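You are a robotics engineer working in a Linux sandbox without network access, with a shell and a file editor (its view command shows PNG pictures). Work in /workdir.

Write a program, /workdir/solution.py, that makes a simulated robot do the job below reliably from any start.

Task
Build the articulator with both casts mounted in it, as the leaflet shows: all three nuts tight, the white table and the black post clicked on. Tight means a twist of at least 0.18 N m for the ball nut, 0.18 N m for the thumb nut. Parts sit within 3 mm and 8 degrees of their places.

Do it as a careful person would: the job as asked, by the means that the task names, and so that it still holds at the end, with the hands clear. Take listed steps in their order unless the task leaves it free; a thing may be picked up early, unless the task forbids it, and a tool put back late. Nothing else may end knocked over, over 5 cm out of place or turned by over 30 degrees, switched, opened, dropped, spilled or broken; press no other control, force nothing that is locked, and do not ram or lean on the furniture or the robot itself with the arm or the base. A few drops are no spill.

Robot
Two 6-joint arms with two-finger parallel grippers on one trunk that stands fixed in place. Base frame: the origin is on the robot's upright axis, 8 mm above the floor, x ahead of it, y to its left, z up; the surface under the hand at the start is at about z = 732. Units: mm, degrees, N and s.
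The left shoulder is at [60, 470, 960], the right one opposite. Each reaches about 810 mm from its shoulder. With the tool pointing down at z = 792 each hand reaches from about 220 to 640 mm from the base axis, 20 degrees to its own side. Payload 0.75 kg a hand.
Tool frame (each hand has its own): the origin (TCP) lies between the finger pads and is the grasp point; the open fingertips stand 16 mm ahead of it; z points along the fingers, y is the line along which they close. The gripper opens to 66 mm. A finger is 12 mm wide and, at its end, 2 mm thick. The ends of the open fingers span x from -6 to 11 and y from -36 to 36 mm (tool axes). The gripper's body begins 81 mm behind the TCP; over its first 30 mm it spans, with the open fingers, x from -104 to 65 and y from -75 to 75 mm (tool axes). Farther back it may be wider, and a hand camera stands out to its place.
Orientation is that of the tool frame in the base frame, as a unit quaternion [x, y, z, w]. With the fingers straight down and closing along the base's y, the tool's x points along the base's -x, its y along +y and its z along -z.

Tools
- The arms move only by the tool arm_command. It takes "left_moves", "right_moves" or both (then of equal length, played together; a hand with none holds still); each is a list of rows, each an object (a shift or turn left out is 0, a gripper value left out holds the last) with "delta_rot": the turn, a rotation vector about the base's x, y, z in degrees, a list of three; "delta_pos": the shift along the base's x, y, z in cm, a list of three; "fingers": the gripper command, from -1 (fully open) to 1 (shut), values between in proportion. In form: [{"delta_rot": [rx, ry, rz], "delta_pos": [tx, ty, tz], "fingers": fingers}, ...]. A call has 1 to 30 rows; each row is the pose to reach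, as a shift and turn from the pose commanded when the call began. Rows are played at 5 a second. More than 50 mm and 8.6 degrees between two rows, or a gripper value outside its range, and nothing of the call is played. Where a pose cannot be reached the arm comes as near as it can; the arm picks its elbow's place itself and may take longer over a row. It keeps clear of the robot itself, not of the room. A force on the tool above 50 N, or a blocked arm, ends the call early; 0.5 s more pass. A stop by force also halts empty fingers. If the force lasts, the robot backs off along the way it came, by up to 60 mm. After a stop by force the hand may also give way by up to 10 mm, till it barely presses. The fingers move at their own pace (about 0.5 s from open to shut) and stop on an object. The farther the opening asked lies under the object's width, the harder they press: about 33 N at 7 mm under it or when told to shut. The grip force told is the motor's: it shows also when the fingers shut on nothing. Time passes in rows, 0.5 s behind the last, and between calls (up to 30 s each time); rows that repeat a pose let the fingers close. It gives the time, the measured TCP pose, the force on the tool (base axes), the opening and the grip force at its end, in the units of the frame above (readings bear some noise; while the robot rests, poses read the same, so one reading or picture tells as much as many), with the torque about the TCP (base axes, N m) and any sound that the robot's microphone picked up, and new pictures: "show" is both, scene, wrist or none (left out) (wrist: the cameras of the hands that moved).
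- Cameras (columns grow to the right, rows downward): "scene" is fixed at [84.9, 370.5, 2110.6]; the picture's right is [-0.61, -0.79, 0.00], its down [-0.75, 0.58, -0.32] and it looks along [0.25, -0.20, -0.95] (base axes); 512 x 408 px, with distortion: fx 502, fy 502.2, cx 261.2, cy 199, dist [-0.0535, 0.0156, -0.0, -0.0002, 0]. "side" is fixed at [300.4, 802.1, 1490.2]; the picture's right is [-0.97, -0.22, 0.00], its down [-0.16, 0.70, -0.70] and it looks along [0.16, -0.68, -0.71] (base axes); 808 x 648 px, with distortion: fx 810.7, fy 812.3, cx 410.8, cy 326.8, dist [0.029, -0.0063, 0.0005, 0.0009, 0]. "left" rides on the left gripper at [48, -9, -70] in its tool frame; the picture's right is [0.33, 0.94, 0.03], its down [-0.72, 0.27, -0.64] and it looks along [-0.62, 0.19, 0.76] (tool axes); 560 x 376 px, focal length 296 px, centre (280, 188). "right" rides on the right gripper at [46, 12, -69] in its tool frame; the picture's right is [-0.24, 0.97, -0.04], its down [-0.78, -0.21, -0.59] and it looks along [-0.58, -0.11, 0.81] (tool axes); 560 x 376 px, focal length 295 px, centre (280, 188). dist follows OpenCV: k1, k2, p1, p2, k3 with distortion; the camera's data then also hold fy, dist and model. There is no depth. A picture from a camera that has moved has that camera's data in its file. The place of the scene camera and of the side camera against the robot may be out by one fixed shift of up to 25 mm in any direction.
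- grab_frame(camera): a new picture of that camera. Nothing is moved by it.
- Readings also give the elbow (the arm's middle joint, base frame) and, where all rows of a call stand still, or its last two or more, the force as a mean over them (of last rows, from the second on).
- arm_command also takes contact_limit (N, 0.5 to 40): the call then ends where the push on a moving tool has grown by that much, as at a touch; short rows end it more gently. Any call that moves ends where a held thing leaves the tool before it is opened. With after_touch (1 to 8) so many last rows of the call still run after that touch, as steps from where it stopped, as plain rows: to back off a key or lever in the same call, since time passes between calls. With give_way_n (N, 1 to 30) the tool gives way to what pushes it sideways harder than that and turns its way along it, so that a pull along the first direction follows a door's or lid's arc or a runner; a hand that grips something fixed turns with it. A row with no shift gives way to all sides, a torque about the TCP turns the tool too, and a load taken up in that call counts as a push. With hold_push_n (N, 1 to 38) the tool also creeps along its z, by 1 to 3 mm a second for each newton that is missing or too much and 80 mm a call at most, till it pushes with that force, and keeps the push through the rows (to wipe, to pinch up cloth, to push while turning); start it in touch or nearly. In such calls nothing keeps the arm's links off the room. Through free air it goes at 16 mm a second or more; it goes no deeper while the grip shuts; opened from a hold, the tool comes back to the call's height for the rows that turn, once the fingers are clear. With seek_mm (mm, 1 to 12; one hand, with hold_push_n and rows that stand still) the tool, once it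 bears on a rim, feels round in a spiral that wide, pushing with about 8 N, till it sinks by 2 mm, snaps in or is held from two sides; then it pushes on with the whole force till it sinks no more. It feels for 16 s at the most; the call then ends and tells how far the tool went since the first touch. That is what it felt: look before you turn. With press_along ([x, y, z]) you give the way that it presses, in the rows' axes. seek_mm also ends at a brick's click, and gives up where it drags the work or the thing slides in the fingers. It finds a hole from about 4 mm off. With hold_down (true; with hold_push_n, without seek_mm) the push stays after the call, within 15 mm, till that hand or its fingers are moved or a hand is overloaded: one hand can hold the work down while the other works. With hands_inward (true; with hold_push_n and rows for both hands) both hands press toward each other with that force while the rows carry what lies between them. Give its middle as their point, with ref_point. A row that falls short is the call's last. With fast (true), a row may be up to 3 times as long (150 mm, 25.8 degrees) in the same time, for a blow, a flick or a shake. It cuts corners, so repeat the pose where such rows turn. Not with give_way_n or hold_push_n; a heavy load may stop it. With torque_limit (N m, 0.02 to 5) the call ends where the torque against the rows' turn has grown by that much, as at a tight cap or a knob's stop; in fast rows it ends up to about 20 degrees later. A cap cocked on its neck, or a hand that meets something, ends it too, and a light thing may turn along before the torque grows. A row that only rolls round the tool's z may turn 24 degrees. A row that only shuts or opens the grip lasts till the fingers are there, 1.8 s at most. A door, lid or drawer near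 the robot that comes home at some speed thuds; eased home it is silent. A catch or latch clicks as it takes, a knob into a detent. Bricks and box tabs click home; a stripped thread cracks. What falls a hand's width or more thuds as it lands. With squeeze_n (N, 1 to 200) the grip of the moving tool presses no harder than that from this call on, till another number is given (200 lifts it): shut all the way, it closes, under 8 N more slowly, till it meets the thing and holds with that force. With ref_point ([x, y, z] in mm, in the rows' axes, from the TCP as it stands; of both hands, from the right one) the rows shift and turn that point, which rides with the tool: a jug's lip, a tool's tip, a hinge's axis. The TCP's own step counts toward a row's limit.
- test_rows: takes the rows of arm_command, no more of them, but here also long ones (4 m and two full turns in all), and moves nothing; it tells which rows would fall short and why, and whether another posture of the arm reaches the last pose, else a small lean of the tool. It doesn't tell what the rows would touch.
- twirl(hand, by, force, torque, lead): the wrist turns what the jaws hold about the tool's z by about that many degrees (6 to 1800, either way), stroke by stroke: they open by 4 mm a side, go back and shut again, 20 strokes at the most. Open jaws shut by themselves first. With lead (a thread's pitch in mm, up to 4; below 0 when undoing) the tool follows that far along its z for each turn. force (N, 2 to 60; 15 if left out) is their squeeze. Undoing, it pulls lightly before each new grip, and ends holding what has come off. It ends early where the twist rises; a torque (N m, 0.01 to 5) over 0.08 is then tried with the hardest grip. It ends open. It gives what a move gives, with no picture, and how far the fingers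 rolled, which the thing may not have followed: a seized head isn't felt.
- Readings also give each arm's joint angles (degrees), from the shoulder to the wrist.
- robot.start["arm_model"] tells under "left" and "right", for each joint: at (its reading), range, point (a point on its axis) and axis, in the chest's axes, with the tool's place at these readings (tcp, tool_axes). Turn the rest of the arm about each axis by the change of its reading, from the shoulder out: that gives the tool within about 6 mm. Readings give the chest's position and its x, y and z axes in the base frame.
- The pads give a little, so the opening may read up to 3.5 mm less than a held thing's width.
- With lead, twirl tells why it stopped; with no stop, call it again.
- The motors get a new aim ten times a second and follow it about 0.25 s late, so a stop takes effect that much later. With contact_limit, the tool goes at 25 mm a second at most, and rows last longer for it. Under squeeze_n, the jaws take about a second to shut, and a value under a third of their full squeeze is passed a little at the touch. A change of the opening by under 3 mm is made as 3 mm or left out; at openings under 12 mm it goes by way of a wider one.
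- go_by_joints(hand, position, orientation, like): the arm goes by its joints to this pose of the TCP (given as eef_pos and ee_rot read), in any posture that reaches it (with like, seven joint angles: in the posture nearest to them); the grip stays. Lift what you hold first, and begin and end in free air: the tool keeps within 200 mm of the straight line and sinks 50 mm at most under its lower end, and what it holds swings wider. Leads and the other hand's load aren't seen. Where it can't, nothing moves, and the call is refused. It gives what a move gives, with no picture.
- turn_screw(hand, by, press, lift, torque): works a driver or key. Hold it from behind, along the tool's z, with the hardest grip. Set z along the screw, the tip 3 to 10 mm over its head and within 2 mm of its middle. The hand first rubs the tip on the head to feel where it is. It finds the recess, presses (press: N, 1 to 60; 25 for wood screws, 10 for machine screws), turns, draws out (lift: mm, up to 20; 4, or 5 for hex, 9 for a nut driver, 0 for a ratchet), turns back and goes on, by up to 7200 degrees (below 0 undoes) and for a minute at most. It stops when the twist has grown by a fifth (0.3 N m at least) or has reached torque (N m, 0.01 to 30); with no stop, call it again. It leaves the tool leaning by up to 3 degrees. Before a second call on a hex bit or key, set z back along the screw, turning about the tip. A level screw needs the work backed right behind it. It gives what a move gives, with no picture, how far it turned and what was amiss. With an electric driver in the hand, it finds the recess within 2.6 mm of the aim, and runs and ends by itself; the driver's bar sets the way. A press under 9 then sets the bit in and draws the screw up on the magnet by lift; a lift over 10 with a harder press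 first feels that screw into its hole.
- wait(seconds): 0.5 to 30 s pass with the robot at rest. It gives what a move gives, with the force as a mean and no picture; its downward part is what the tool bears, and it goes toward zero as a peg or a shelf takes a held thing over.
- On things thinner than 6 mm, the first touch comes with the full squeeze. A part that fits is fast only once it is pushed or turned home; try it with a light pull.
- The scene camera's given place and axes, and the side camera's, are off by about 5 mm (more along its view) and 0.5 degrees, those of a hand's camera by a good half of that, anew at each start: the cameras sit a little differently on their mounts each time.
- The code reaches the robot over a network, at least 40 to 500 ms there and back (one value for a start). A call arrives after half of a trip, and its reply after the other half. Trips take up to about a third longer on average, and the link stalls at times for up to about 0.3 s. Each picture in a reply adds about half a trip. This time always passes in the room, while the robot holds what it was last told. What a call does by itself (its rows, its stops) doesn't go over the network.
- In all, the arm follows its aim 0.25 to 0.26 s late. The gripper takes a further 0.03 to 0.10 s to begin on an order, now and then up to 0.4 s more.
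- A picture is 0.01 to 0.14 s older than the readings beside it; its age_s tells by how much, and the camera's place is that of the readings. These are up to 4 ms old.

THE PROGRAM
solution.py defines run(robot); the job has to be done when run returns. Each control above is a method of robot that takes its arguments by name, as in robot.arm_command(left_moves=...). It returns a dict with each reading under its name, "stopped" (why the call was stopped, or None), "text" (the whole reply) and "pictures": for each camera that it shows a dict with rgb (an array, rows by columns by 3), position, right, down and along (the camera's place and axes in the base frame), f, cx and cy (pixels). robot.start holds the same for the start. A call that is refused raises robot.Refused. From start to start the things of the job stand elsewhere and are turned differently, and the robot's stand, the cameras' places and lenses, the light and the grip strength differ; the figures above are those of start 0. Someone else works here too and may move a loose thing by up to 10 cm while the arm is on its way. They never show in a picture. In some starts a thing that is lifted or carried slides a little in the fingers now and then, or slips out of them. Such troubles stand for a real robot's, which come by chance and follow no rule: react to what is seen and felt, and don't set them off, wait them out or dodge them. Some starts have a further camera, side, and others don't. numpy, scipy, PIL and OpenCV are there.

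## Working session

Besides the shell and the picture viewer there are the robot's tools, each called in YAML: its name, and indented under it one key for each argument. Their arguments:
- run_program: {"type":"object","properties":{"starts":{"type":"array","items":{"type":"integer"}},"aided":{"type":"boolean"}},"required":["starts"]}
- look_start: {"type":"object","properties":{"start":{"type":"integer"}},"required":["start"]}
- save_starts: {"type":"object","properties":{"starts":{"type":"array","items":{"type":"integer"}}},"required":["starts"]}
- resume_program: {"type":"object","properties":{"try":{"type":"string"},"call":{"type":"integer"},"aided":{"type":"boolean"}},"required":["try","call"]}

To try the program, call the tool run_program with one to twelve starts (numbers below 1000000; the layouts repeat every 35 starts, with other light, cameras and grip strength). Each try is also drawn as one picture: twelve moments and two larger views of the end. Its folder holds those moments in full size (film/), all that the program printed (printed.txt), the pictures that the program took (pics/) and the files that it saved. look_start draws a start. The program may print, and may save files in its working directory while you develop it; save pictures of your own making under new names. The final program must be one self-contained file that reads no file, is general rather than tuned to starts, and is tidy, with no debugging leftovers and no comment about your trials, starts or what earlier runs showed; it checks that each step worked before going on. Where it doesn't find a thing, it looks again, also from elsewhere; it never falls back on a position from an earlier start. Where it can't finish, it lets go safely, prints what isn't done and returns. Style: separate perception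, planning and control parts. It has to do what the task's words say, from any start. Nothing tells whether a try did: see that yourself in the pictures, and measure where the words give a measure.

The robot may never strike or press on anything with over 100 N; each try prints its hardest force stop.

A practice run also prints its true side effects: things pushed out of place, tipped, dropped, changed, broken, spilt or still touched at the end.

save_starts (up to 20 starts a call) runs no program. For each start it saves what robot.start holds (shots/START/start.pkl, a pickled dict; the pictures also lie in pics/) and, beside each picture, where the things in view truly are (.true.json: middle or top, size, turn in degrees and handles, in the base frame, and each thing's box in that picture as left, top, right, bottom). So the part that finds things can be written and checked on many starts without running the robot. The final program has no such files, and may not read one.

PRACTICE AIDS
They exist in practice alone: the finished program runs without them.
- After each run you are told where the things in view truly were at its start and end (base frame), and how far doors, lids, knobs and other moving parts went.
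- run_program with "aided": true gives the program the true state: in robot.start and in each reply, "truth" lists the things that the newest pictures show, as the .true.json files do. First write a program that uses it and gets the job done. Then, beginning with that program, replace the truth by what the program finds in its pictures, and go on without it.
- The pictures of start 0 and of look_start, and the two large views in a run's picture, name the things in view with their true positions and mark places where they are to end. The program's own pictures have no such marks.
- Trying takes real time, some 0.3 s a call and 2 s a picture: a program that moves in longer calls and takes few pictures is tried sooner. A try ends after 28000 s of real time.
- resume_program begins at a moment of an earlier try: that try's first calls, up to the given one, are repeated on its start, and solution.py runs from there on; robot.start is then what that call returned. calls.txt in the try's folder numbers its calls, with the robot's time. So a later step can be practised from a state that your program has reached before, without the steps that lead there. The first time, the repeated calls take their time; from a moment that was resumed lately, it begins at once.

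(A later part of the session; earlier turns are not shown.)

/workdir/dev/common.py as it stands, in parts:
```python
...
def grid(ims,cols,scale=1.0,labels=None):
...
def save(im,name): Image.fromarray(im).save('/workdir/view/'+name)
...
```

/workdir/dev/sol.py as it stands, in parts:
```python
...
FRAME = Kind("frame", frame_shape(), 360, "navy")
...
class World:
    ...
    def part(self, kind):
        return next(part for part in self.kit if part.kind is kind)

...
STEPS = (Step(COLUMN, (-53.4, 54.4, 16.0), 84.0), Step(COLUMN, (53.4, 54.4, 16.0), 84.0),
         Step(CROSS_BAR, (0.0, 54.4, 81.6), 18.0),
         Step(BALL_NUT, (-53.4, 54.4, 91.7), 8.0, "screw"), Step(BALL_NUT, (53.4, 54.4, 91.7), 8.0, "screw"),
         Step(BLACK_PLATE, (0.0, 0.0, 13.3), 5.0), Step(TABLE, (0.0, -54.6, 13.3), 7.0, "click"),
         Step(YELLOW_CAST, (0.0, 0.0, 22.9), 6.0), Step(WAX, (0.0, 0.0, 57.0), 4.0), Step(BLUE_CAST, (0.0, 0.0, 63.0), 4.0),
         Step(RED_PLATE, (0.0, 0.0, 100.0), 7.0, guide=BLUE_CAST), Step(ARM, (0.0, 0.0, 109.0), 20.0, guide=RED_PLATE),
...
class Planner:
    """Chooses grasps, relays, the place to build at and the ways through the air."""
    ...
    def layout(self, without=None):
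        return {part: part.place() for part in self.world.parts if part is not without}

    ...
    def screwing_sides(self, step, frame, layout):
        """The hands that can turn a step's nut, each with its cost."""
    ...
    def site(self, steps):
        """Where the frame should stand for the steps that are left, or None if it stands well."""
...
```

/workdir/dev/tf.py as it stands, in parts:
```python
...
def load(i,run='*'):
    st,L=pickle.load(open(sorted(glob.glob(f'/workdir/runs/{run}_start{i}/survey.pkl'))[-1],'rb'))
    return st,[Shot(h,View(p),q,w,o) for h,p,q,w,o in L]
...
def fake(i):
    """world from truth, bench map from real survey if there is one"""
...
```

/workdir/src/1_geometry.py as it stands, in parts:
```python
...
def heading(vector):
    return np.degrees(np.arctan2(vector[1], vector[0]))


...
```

```bash
cd /workdir/dev; export OPENBLAS_NUM_THREADS=1; rm -f ../view/a.png; python - <<'E'
from tf import *
save(grid([np.load(f'/tmp/im{i}.npy') for i in range(6)],3),'a.png')
W,B=fake(2); P=Planner(W,B); bc=P.building_cost
def b(f,s,l):
    r=bc(f,s,l); L=P.layout(); L[W.part(FRAME)]=f; print(f[:2,3],round(heading(f[:3,0])),r,[P.screwing_sides(k,f,L) for k in STEPS if k.fastening=='screw']); return r
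P.building_cost=b; P.site(STEPS)
E
```

```text
[408.2 -40.1] 92 inf [{}, {}, {'right': np.float64(0.0)}]
[270.  10.] 90 inf [{}, {}, {'left': np.float64(0.0), 'right': np.float64(0.0)}]
[250. -20.] -30 inf [{}, {}, {'left': np.float64(0.0), 'right': np.float64(0.0)}]
[370. -60.] -165 inf [{}, {}, {'right': np.float64(0.0)}]
[390. -80.] 180 inf [{}, {}, {'right': np.float64(0.0)}]
[410. -80.] 165 inf [{}, {}, {'right': np.float64(0.0)}]
[ 400. -100.] -165 inf [{}, {}, {'right': np.float64(0.0)}]
[ 360. -120.] 165 inf [{}, {}, {'right': np.float64(0.0)}]
[410. -80.] 150 inf [{}, {}, {'right': np.float64(0.0)}]
[ 360. -120.] 180 inf [{}, {}, {'right': np.float64(0.0)}]
[ 360. -120.] -45 inf [{}, {}, {'right': np.float64(0.0)}]
[420. -90.] 120 inf [{}, {}, {'right': np.float64(0.0)}]
[ 360. -130.] -60 inf [{}, {}, {'right': np.float64(0.0)}]
[ 420. -100.] 90 inf [{}, {}, {'right': np.float64(0.0)}]
[400. -70.] 135 inf [{}, {}, {'right': np.float64(0.0)}]
[ 400. -110.] 75 inf [{}, {}, {'right': np.float64(0.0)}]
[ 380. -120.] -150 inf [{}, {}, {'right': np.float64(0.0)}]
[ 430. -100.] 105 inf [{}, {}, {'right': np.float64(0.0)}]
[ 340. -130.] 150 inf [{}, {}, {'right': np.float64(0.0)}]
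[ 250. -150.] -150 inf [{}, {}, {'right': np.float64(0.0)}]
[ 330. -160.] -75 inf [{}, {}, {'right': np.float64(0.0)}]
[ 350. -120.] -165 inf [{}, {}, {'right': np.float64(0.0)}]
[ 260. -150.] -135 inf [{}, {}, {'right': np.float64(0.0)}]
[ 370. -140.] -30 inf [{}, {}, {'right': np.float64(0.0)}]
[ 320. -160.] -90 inf [{}, {}, {'right': np.float64(0.0)}]
[ 270. -150.] 90 inf [{}, {}, {'right': np.float64(0.0)}]
[ 270. -150.] -120 inf [{}, {}, {'right': np.float64(0.0)}]
[ 290. -160.] 105 inf [{}, {}, {'right': np.float64(0.0)}]
[ 390. -130.] 150 inf [{}, {}, {'right': np.float64(0.0)}]
[ 390. -120.] 60 inf [{}, {}, {'right': np.float64(0.0)}]
[ 410. -120.] 135 inf [{}, {}, {'right': np.float64(0.0)}]
[ 310. -140.] 120 inf [{}, {}, {'right': np.float64(0.0)}]
[ 290. -150.] 135 inf [{}, {}, {'right': np.float64(0.0)}]
[ 300. -150.] -105 inf [{}, {}, {'right': np.float64(0.0)}]
[ 370. -110.] -135 inf [{}, {}, {'right': np.float64(0.0)}]
[ 330. -170.] -60 inf [{}, {}, {'right': np.float64(0.0)}]
[400. -50.] 105 inf [{}, {}, {'right': np.float64(0.0)}]
[ 320. -150.] 165 inf [{}, {}, {'right': np.float64(0.0)}]
[400. -50.] 75 inf [{}, {}, {'right': np.float64(0.0)}]
[ 430. -110.] 180 inf [{}, {}, {'right': np.float64(0.0)}]
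[ 410. -140.] 120 inf [{}, {}, {'right': np.float64(0.0)}]
[ 400. -150.] -45 inf [{}, {}, {'right': np.float64(0.0)}]
[ 380. -140.] -120 inf [{}, {}, {'right': np.float64(0.0)}]
[ 380. -130.] 45 inf [{}, {}, {'right': np.float64(0.0)}]
[ 380. -150.] -15 inf [{}, {}, {'right': np.float64(0.0)}]
[370. -60.] -150 inf [{}, {}, {'right': np.float64(0.0)}]
[ 360. -170.] -105 inf [{}, {}, {'right': np.float64(0.0)}]
[ 250. -190.] -15 inf [{}, {}, {'right': np.float64(0.0)}]
[ 330. -160.] -45 inf [{}, {}, {'right': np.float64(0.0)}]
[ 250. -200.] -30 inf [{}, {}, {'right': np.float64(0.0)}]
[ 370. -170.] 30 inf [{}, {}, {'right': np.float64(0.0)}]
[ 360. -160.] 60 inf [{}, {}, {'right': np.float64(0.0)}]
[ 370. -150.] 75 inf [{}, {}, {'right': np.float64(0.0)}]
[ 370. -140.] -90 inf [{}, {}, {'right': np.float64(0.0)}]
[ 370. -130.] -75 inf [{}, {}, {'right': np.float64(0.0)}]
[ 280. -180.] -75 inf [{}, {}, {'right': np.float64(0.0)}]
[ 350. -170.] 45 inf [{}, {}, {'right': np.float64(0.0)}]
[ 390. -170.] 0 inf [{}, {}, {'right': np.float64(0.0)}]
[ 370. -160.] -135 inf [{}, {}, {'right': np.float64(0.0)}]
[ 390. -160.] 15 inf [{}, {}, {'right': np.float64(0.0)}]
[ 290. -200.] -60 inf [{}, {}, {'right': np.float64(0.0)}]
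[240. 230.] -15 inf [{}, {}, {'left': np.float64(0.0)}]
[ 360. -190.] -90 inf [{}, {}, {'right': np.float64(0.0)}]
[400. -60.] 60 inf [{}, {}, {'right': np.float64(0.0)}]
[ 380. -120.] -105 inf [{}, {}, {'right': np.float64(0.0)}]
[250. 240.] 0 inf [{}, {}, {'left': np.float64(0.0)}]
[ 380. -120.] 0 inf [{}, {}, {'right': np.float64(0.0)}]
[380. -90.] -120 inf [{}, {}, {'right': np.float64(0.0)}]
[ 390. -210.] 15 inf [{}, {}, {'right': np.float64(0.0)}]
[ 400. -130.] 30 inf [{}, {}, {'right': np.float64(0.0)}]
[ 380. -220.] 30 inf [{}, {}, {'right': np.float64(0.0)}]
[ 390. -110.] 15 inf [{}, {}, {'right': np.float64(0.0)}]
[ 420. -100.] 45 inf [{}, {}, {'right': np.float64(0.0)}]
```

View /workdir/view/a.png

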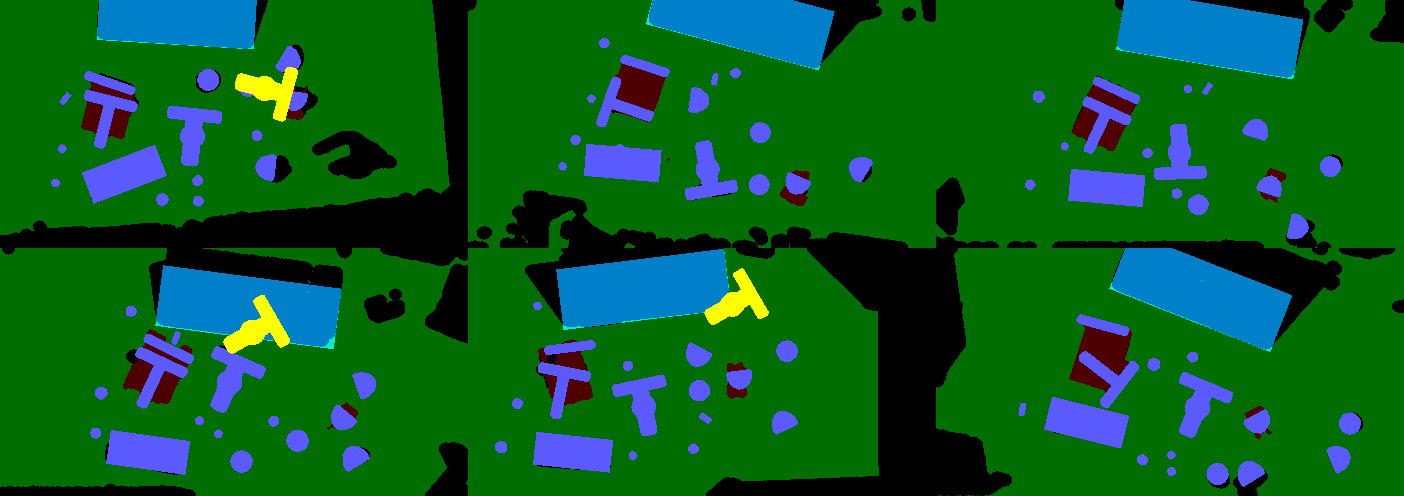

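```bash
cd /workdir && ls src dev && wc -l src/*.py && cat src/0_head.py src/1_geometry.py src/2_shapes.py
```

```text
dev:
__pycache__
arm0.py
ba.npy
ba.py
cal.py
cal2.py
cls.py
cmdfit.py
col.pkl
col.py
common.py
cover.py
crops.py
ctl.py
e_screw.py
e_tight.py
ed.py
exp.py
fing.pkl
fing.py
fing2.py
fix.py
fric.py
fric2.py
fric3.py
kin.py
log.txt
maps.py
mfit.py
mock.py
off.py
ov.pkl
ov.py
reach.py
rect.py
sfm.py
show.py
sol.py
sol_old.py
sv.py
t1.py
t2.py
t3.py
tf.py
tm.py
tp.py
w0.pkl
w1.pkl
w20.pkl

src:
0_head.py
1_geometry.py
2_shapes.py
3_fit.py
4_belief.py
5_world.py
6_find.py
7_plan.py
8_control.py
   20 src/0_head.py
  243 src/1_geometry.py
  155 src/2_shapes.py
  177 src/3_fit.py
  126 src/4_belief.py
  180 src/5_world.py
  206 src/6_find.py
  394 src/7_plan.py
  140 src/8_control.py
 1641 total
"""Builds the dental articulator with a two-armed robot.

Geometry    rigid motions, the arms' kinematics and the shapes of the parts and the gripper
Perception  finds the parts in the hand cameras' pictures and calibrates the arms on them
Planning    picks the place to build at, and a hand and a grasp for each part
Control     moves the soft arms precisely, and grips, sets down, presses and tightens
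Job         the leaflet's steps, each one checked before the next begins

Lengths are in mm, forces in N; joint angles, yaws and leans are in degrees, twists in radians.
"""
from dataclasses import dataclass
from functools import cache
from itertools import product

import cv2
import numpy as np
from scipy.linalg import block_diag
from scipy.spatial import ConvexHull
from scipy.spatial.transform import Rotation


# ======================================================================================
# Geometry
# ======================================================================================

UP = np.array([0.0, 0.0, 1.0])


def rot_x(angle):
    c, s = np.cos(np.radians(angle)), np.sin(np.radians(angle))
    return np.array([[1, 0, 0], [0, c, -s], [0, s, c]])


def rot_y(angle):
    c, s = np.cos(np.radians(angle)), np.sin(np.radians(angle))
    return np.array([[c, 0, s], [0, 1, 0], [-s, 0, c]])


def rot_z(angle):
    c, s = np.cos(np.radians(angle)), np.sin(np.radians(angle))
    return np.array([[c, -s, 0], [s, c, 0], [0, 0, 1]])


def pose(rotation=None, position=(0, 0, 0)):
    result = np.eye(4)
    if rotation is not None:
        result[:3, :3] = rotation
    result[:3, 3] = position
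    return result


def shift(x=0.0, y=0.0, z=0.0):
    return pose(None, (x, y, z))


def invert(place):
    return np.linalg.inv(place)


def carry(place, points):
    return points @ place[:3, :3].T + place[:3, 3]


def from_twist(twist):
    return pose(cv2.Rodrigues(np.array(twist[3:], float))[0], twist[:3])


def to_twist(place):
    return np.concatenate([place[:3, 3], Rotation.from_matrix(place[:3, :3]).as_rotvec()])


def adjoint(place):
    """Turns a small motion given in the axes of `place` into the same motion in its parent's."""
    x, y, z = place[:3, 3]
    result = np.zeros((6, 6))
    result[:3, :3] = result[3:, 3:] = place[:3, :3]
    result[:3, 3:] = np.array([[0, -z, y], [z, 0, -x], [-y, x, 0]]) @ place[:3, :3]
    return result


def spread(lengths, angles):
    """Standard deviations of a twist, from millimetres and degrees."""
    return np.concatenate([np.ones(3) * lengths, np.ones(3) * np.radians(angles)])


def unit(vectors):
    return vectors / np.maximum(np.linalg.norm(vectors, axis=-1, keepdims=True), 1e-9)


def heading(vector):
    return np.degrees(np.arctan2(vector[1], vector[0]))


def wrap(angle, period=360.0):
    return (angle + period / 2) % period - period / 2


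def angle_between(a, b):
    return np.degrees(np.arccos(np.clip(unit(a) @ unit(b), -1, 1)))


# ---- Arm kinematics: waist, shoulder, elbow, forearm roll, wrist pitch, tool roll ----

SHOULDER = {"left": np.array([60.0, 470.0, 960.0]), "right": np.array([60.0, -470.0, 960.0])}
UPPER_ARM = np.array([59.55, 0.0, 300.0])
FOREARM = 300.0
WRIST_TO_TOOL = 199.8


def chain(side, joints):
    """The tool's pose, and a point on each joint's axis with that axis."""
    waist = rot_z(joints[0])
    fore = waist @ rot_y(joints[1] + joints[2])
    rolled = fore @ rot_z(joints[3])
    tool = rolled @ rot_y(joints[4]) @ rot_z(joints[5])
    shoulder = SHOULDER[side]
    elbow = shoulder + waist @ rot_y(joints[1]) @ UPPER_ARM
    wrist = elbow + FOREARM * fore[:, 2]
    points = np.array([shoulder, shoulder, elbow, wrist, wrist, wrist])
    axes = np.array([UP, waist[:, 1], waist[:, 1], fore[:, 2], rolled[:, 1], tool[:, 2]])
    return pose(tool, wrist + WRIST_TO_TOOL * tool[:, 2]), points, axes


def forward(side, joints):
    return chain(side, joints)[0]


def inverse(side, tools):
    """The joint angles that give tool poses with the elbow up. Beyond its length the arm is stretched."""
    x, y, z = np.moveaxis(tools[..., :3, 3] - WRIST_TO_TOOL * tools[..., :3, 2] - SHOULDER[side], -1, 0)
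    upper, kink = np.linalg.norm(UPPER_ARM), np.arctan2(UPPER_ARM[0], UPPER_ARM[2])
    span = np.clip(np.sqrt(x * x + y * y + z * z), 50, upper + FOREARM - 0.01)
    waist = np.arctan2(y, x)
    shoulder = np.arctan2(np.hypot(x, y), z) - np.arccos((upper ** 2 + span ** 2 - FOREARM ** 2) / (2 * upper * span)) - kink
    elbow = np.arccos((span ** 2 - upper ** 2 - FOREARM ** 2) / (2 * upper * FOREARM)) + kink
    ahead, left, up = np.moveaxis(tools[..., :3, :3], (-2, -1), (0, 1))
    ahead, left = np.cos(waist) * ahead + np.sin(waist) * left, np.cos(waist) * left - np.sin(waist) * ahead
    dip = shoulder + elbow
    ahead, up = np.cos(dip) * ahead - np.sin(dip) * up, np.sin(dip) * ahead + np.cos(dip) * up
    return np.degrees(np.stack([waist, shoulder, elbow, np.arctan2(left[2], ahead[2]),
                                np.arccos(np.clip(up[2], -1, 1)), np.arctan2(up[1], -up[0])], axis=-1))


def pointing_down(yaw, lean=0.0):
    """A tool that closes level, its camera on the side away from `yaw` and its fingers leaning toward it."""
    return rot_z(yaw) @ rot_y(180 - lean)


# ---- Shapes ----

class Solid:
    """A convex body. `outline` and `crease` tell how well its contour and its inner edges show."""

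    def __init__(self, *layers, outline=1.0, crease=0.0):
        self.corners = np.vstack(layers)
        self.outline, self.crease = outline, crease
        self.hull = ConvexHull(self.corners)
        self.planes = np.unique(self.hull.equations.round(5), axis=0)
        self.centre = (self.corners.min(0) + self.corners.max(0)) / 2
        self.radius = np.linalg.norm(self.corners - self.centre, axis=1).max()

    def edges(self):
        """Both ends of each edge and the normals of the two faces that meet there."""
        face, corner = np.nonzero(self.hull.neighbors > np.arange(len(self.hull.neighbors))[:, None])
        first, second = self.hull.equations[face, :3], self.hull.equations[self.hull.neighbors[face, corner], :3]
        ends = [self.corners[self.hull.simplices[face, (corner + k) % 3]] for k in (1, 2)]
        bent = np.sum(first * second, axis=1) < 0.9999
        return ends[0][bent], ends[1][bent], first[bent], second[bent]

    def distance(self, points):
        """How far the points lie outside the body at least; negative inside it."""
        return (points @ self.planes[:, :3].T + self.planes[:, 3]).max(axis=1)

    def hides(self, points, eye, margin):
        rays = eye - points
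        along = np.clip(np.sum((self.centre - points) * rays, axis=1) / np.sum(rays * rays, axis=1), 0, 1)
        hidden = np.linalg.norm(points + along[:, None] * rays - self.centre, axis=1) < self.radius + margin
        if hidden.any():
            height = points[hidden] @ self.planes[:, :3].T + self.planes[:, 3] - margin
            slope = rays[hidden] @ self.planes[:, :3].T + 1e-9
            crossing = -height / slope
            hidden[hidden] = (np.where(slope < 0, crossing, 0).max(axis=1)
                              < np.where(slope > 0, crossing, 1).min(axis=1))
        return hidden


class Mark:
    """A closed line that shows on a level face, such as the rim of a hole."""

    def __init__(self, corners, crease=1.0, facing=UP):
        self.corners, self.facing = corners, facing
        self.outline, self.crease = 0.0, crease

    def edges(self):
        normals = np.tile(self.facing, (len(self.corners), 1))
        return self.corners, np.roll(self.corners, 1, axis=0), normals, normals


class Shape:
    """Convex bodies and marks, with sample points along all their edges."""

    STEP = 2.0

    def __init__(self, pieces):
        self.solids = [piece for piece in pieces if isinstance(piece, Solid)]
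        self.corners = np.vstack([solid.corners for solid in self.solids])
        self.bounds = self.corners.min(0), self.corners.max(0)
        self.centre = sum(self.bounds) / 2
        self.radius = np.linalg.norm(self.corners - self.centre, axis=1).max()
        self.height = self.corners[:, 2].max()
        samples = [np.concatenate(column) for column in zip(*map(self.sample, pieces))]
        self.points, self.steps, self.first, self.second, self.outline, self.crease = samples

    def sample(self, piece):
        starts, ends, first, second = piece.edges()
        counts = np.ceil(np.linalg.norm(ends - starts, axis=1) / self.STEP).astype(int)
        edge = np.repeat(np.arange(len(counts)), counts)
        steps = ((ends - starts) / counts[:, None])[edge]
        points = starts[edge] + steps * (np.arange(len(edge)) - (np.cumsum(counts) - counts)[edge] + 0.5)[:, None]
        sharp = (np.sum(first * second, axis=1) < 0.75) | isinstance(piece, Mark)
        bare = np.ones(len(points), bool)
        for other in self.solids:
            if other is not piece and isinstance(piece, Solid):
                bare &= other.distance(points) > 0.02
        columns = points, steps, first[edge], second[edge], np.full(len(edge), piece.outline), piece.crease * sharp[edge]
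        return [column[bare] for column in columns]

    def weights_from(self, eye):
        """How well each edge sample shows from a point, but for what stands before it."""
        rays = eye - self.points
        first, second = np.sum(rays * self.first, axis=1) > 0, np.sum(rays * self.second, axis=1) > 0
        return np.where(first != second, self.outline, self.crease * first)


def ring(radius, z, x=0.0, y=0.0, count=24):
    angles = np.linspace(0, 2 * np.pi, count, endpoint=False)
    radius = radius * (1 + (np.pi / count) ** 2 / 3)
    return np.column_stack([x + radius * np.cos(angles), y + radius * np.sin(angles), np.full(count, z)])


def drum(radius, bottom, top, x=0.0, y=0.0, count=24, **looks):
    return Solid(ring(radius, bottom, x, y, count), ring(radius, top, x, y, count), **looks)


def oblong(half, near, far, z, corner=0.0):
    """A rectangle from -half to half in x and from near to far in y, with rounded corners."""
    points = []
    for k, (x, y) in enumerate([(half - corner, far - corner), (corner - half, far - corner),
                                (corner - half, near + corner), (half - corner, near + corner)]):
        angles = np.radians(90 * k + np.linspace(0, 90, 5 if corner else 1))
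        points += [(x + corner * np.cos(a), y + corner * np.sin(a), z) for a in angles]
    return np.array(points)


def slab(half, near, far, bottom, top, corner=0.0, **looks):
    return Solid(oblong(half, near, far, bottom, corner), oblong(half, near, far, top, corner), **looks)


def mirrored(half_outline, z, size=1.0):
    """A level outline from its half at positive x."""
    half = size * np.array(half_outline, float)
    return np.column_stack([np.vstack([half, half[::-1] * (-1, 1)]), np.full(2 * len(half), z)])


# Each part's axes are those it has in the finished articulator: z up, x along the cross bar, the nose
# toward -y. Its origin lies under its middle. The kit's common size factor is measured at run time.

FOOT = 1.0  # a chamfered bottom edge shows this far above the underside


def frame_shape(rod=(53.4, 54.4, 3.6, 97.7), height=13.3, bar=(67.6, 15.1, 7.4), stem=(20.9, -73.2, 10.8), disc=29.9,
                peg=(18.4, 2.5, 17.0), stud=(-54.6, 2.7, 19.6)):
    pieces = [slab(bar[0], rod[1] - bar[1], rod[1] + bar[1], FOOT, height, bar[2], crease=0.1),
              slab(stem[0], stem[1], rod[1], FOOT, height, stem[2], crease=0.1),
              drum(disc, FOOT, height, count=48, crease=0.1),
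              drum(stud[1], height, stud[2], 0, stud[0], count=10, outline=0.4)]
    for side in (-1, 1):
        pieces += [drum(rod[2], height, rod[3], side * rod[0], rod[1], count=12, outline=0.3),
                   drum(peg[1], height, peg[2], side * peg[0], count=10, outline=0.4)]
    return pieces


def column_shape(radius=9.6, rim=9.6, height=64.6, bore=4.0):
    return [drum(radius, FOOT, height - 0.5, outline=0.3), Mark(ring(rim, height), 0.7), Mark(ring(bore, height), 3.0)]


def cross_bar_shape(half=64.9, width=10.8, height=9.4, corner=8.0, hole_x=53.2, hole=4.2):
    return [slab(half, -width, width, FOOT, height, corner, outline=0.3),
            Mark(oblong(half, -width, width, height, corner)),
            Mark(ring(hole, height, -hole_x), 1.5), Mark(ring(hole, height, hole_x), 1.5)]


def ball_nut_shape(radius=12.3, height=9.3, cone=(8.6, 5.7, 16.7), ball=(5.6, 19.6)):
    belts = [ring(ball[0] * np.cos(a), ball[1] + ball[0] * np.sin(a), count=14) for a in np.radians(range(-50, 81, 26))]
    return [drum(radius, FOOT, height, crease=0.3), Solid(*belts, outline=0.5),
            Solid(ring(cone[0], height), ring(cone[1], cone[2]), outline=0.2), Mark(ring(cone[0], height), 0.2)]


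def key_shape(base, key):
    return Solid(oblong(key[0] + 1.5, -key[1] - 1.5, key[1] + 1.5, base),
                 oblong(key[0], -key[1], key[1], base + key[2]), outline=0.5, crease=0.2)


def black_plate_shape(radius=25.9, height=9.6, key=(8.7, 4.8, 5.7), hole_x=18.4, hole=2.8):
    return [drum(radius, FOOT, height, count=40, crease=0.4), key_shape(height, key),
            Mark(ring(hole, height, -hole_x), 3.0), Mark(ring(hole, height, hole_x), 3.0)]


def red_plate_shape(radius=26.0, height=8.9, screw=(2.7, 27.1), peg=(17.8, 2.1, 14.4)):
    pieces = [drum(radius, FOOT, height, count=40, crease=0.4), drum(screw[0], height, screw[1], count=12, outline=0.6)]
    for y in (-peg[0], peg[0]):
        pieces += [drum(peg[1], height, peg[2], 0, y, 10, outline=2.0), Mark(ring(peg[1], height, 0, y, 10))]
    return pieces


def teeth_shape(arch, gum, crown, widths):
    line = mirrored(arch, 0)
    return [Solid(*[ring(width, z, x, y, 8) for x, y, _ in pair for width, z in zip(widths, (gum, crown))], outline=0.15)
            for pair in zip(line, line[1:])]


def yellow_cast_shape(edge=((29.7, 24.5), (32.8, 17.8), (30.8, 1.7), (21.4, -14.1), (6.8, -23.2)), foot=24.4,
                      body=(11.1, 22.3), arch=((24.3, 17.2), (21.9, 2.4), (13.7, -9.2), (4.4, -15.7)), top=35.2,
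                      widths=(7.3, 3.4)):
    return [Solid(ring(foot, FOOT), mirrored(edge, body[0], 0.95), outline=0.4),
            Solid(mirrored(edge, body[0]), mirrored(edge, body[1]), crease=0.1), *teeth_shape(arch, body[1], top, widths)]


def blue_cast_shape(edge=((29.7, 23.7), (32.7, 17.3), (30.3, 1.31), (21.4, -13.9), (6.4, -23.2)), head=(24.0, 36.1),
                    body=(12.6, 24.6), inset=0.98, key=(8.8, 5.1, 5.7),
                    arch=((25.3, 17.0), (22.0, 1.8), (14.6, -10.4), (5.1, -16.1)), widths=(5.6, 2.4)):
    return [Solid(ring(*head, count=32), mirrored(edge, body[1], inset)), key_shape(head[1], key),
            Mark(ring(*head, count=32), 0.3), Mark(mirrored(edge, body[1], inset), 0.5),
            Solid(mirrored(edge, body[0]), mirrored(edge, body[1]), outline=0.5), *teeth_shape(arch, body[0], FOOT, widths)]


def wax_shape(edge=((28.0, 23.6), (32.1, 18.3), (29.8, 1.9), (21.0, -13.3), (6.5, -22.4)), height=8.5, inset=0.93):
    return [Solid(mirrored(edge, 0.5), mirrored(edge, height), crease=0.1), Mark(mirrored(edge, height, inset), 0.1)]


def upper_arm_shape(bar=(66.8, 12.7, 12.4, 8.9), hinge=(53.3, 54.4, 8.8, 14.0), stem=(13.5, -65.6, 9.6, 8.8),
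                    peg_y=17.4, hole=3.4, pin_y=-54.2, stud=(2.0, 20.1)):
    pieces = [slab(bar[0], hinge[1] - bar[1], hinge[1] + bar[1], FOOT, bar[2], bar[3], crease=0.2),
              slab(stem[0], stem[1], hinge[1], FOOT, stem[2], stem[3], crease=0.2),
              drum(stud[0], bar[2], stud[1], 0, hinge[1], 10, outline=0.4)]
    pieces += [Mark(ring(hinge[2], hinge[3], side * hinge[0], hinge[1])) for side in (-1, 1)]
    return pieces + [Mark(ring(hole, stem[2], 0, y, 16), 0.7) for y in (-peg_y, 0, peg_y, pin_y)]


def table_shape(radius=14.5, height=12.3):
    return [drum(radius, FOOT, height, outline=0.4), Mark(ring(radius, height))]


def thumb_nut_shape(radius=12.2, collar=4.0, height=14.3, bore=3.0):
    return [drum(radius, collar, height, crease=0.6), drum(7.0, 0, collar, outline=0), Mark(ring(bore, height), 2.0)]


def post_shape(radius=6.4, shoulder=26.6, tip=4.2, height=29.6):
    return [Solid(ring(radius, 0), ring(radius, shoulder), ring(tip, height)), Mark(ring(3.0, 0), 0.5, -UP)]


def pin_shape(shaft=2.8, radius=7.1, neck=93.8, height=108.4):
    return [drum(shaft, 0, neck, count=12, outline=0.5), drum(radius, neck, height, outline=0.7),
            Mark(ring(radius, height))]


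def block(half_x, half_y, bottom, top, x=0.0, y=0.0, **looks):
    return Solid(*[oblong(half_x, -half_y, half_y, z) + (x, y, 0) for z in (bottom, top)], **looks)


def stand_shape(plate=(40.4, 96.6, 8.4), holder=(19.3, -71.6, 10.6, 10.7, 42.9),
                pegs=((19.3, -13.2, 2.0, 14.5), (19.6, 33.1, 2.8, 23.5), (19.4, 73.7, 2.8, 23.5))):
    return [block(plate[0], plate[1], 0, plate[2], crease=0.1),
            block(holder[2], holder[3], plate[2], holder[4], *holder[:2], outline=0.6, crease=0.2),
            *[drum(radius, plate[2], top, x, y, 8, outline=0.3) for x, y, radius, top in pegs]]


def finger_shape(side):
    """The finger on one side of y, with the tip of its pad at y = 0."""
    flip = np.array([1.0, side, 1.0])
    end = flip * [(x, y, 17.0) for x in (-1.8, 8.2) for y in (0.1, 1.7)]
    waist = flip * [(-13.2, 3.2, -16), (11.8, 3.2, -16), (-9.0, 16.0, -16), (14.9, 16.0, -16)]
    heel = flip * [(-23.6, 6, -45), (-15, 31, -45), (20, 6, -45), (20, 31, -45), *product((-26, 12), (8, 25), (-80,))]
    knuckle = flip * [(x, y, z) for x, z, _ in ring(12.7, 0, 12.1, -46.8, 12) for y in (6.6, 29.0)]
    return [Solid(end, waist), Solid(waist, heel, outline=0), Solid(knuckle, outline=0)]


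FINGERS = {side: Shape(finger_shape(side)) for side in (-1, 1)}
FINGERTIP = np.array([3.2, 0.0, 17.0])
FULL_OPENING = 66.0


class Kind:
    """What the parts of one sort have in common.

    It looks the same after a turn of `period` about z, or after any turn if that is 0. `tints` are its
    colours, or those of its `patch` where only a patch of it stands out."""

    def __init__(self, name, pieces, period, tints, patch=None):
        self.name, self.shape, self.period, self.tints = name, Shape(pieces), period, tints.split()
        self.patch = Shape([patch]) if patch else self.shape


FRAME = Kind("frame", frame_shape(), 360, "navy")
COLUMN = Kind("column", column_shape(), 0, "hole", drum(3.4, 64.0, 64.6))
CROSS_BAR = Kind("cross bar", cross_bar_shape(), 180, "steel white")
BALL_NUT = Kind("ball nut", ball_nut_shape(), 0, "gold yellow")
BLACK_PLATE = Kind("black plate", black_plate_shape(), 180, "black")
TABLE = Kind("white table", table_shape(), 0, "white steel floor")
YELLOW_CAST = Kind("yellow cast", yellow_cast_shape(), 360, "gold yellow")
WAX = Kind("wax bite", wax_shape(), 360, "pink")
BLUE_CAST = Kind("blue cast", blue_cast_shape(), 360, "white steel floor sky")
RED_PLATE = Kind("red plate", red_plate_shape(), 180, "red")
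ARM = Kind("upper arm", upper_arm_shape(), 360, "navy sky")
THUMB_NUT = Kind("thumb nut", thumb_nut_shape(), 0, "black")
POST = Kind("black post", post_shape(), 0, "black")
PIN = Kind("incisal pin", pin_shape(), 0, "steel white", drum(6.5, 107.8, 108.4))
STAND = Kind("pin stand", stand_shape(), 360, "teal")
```

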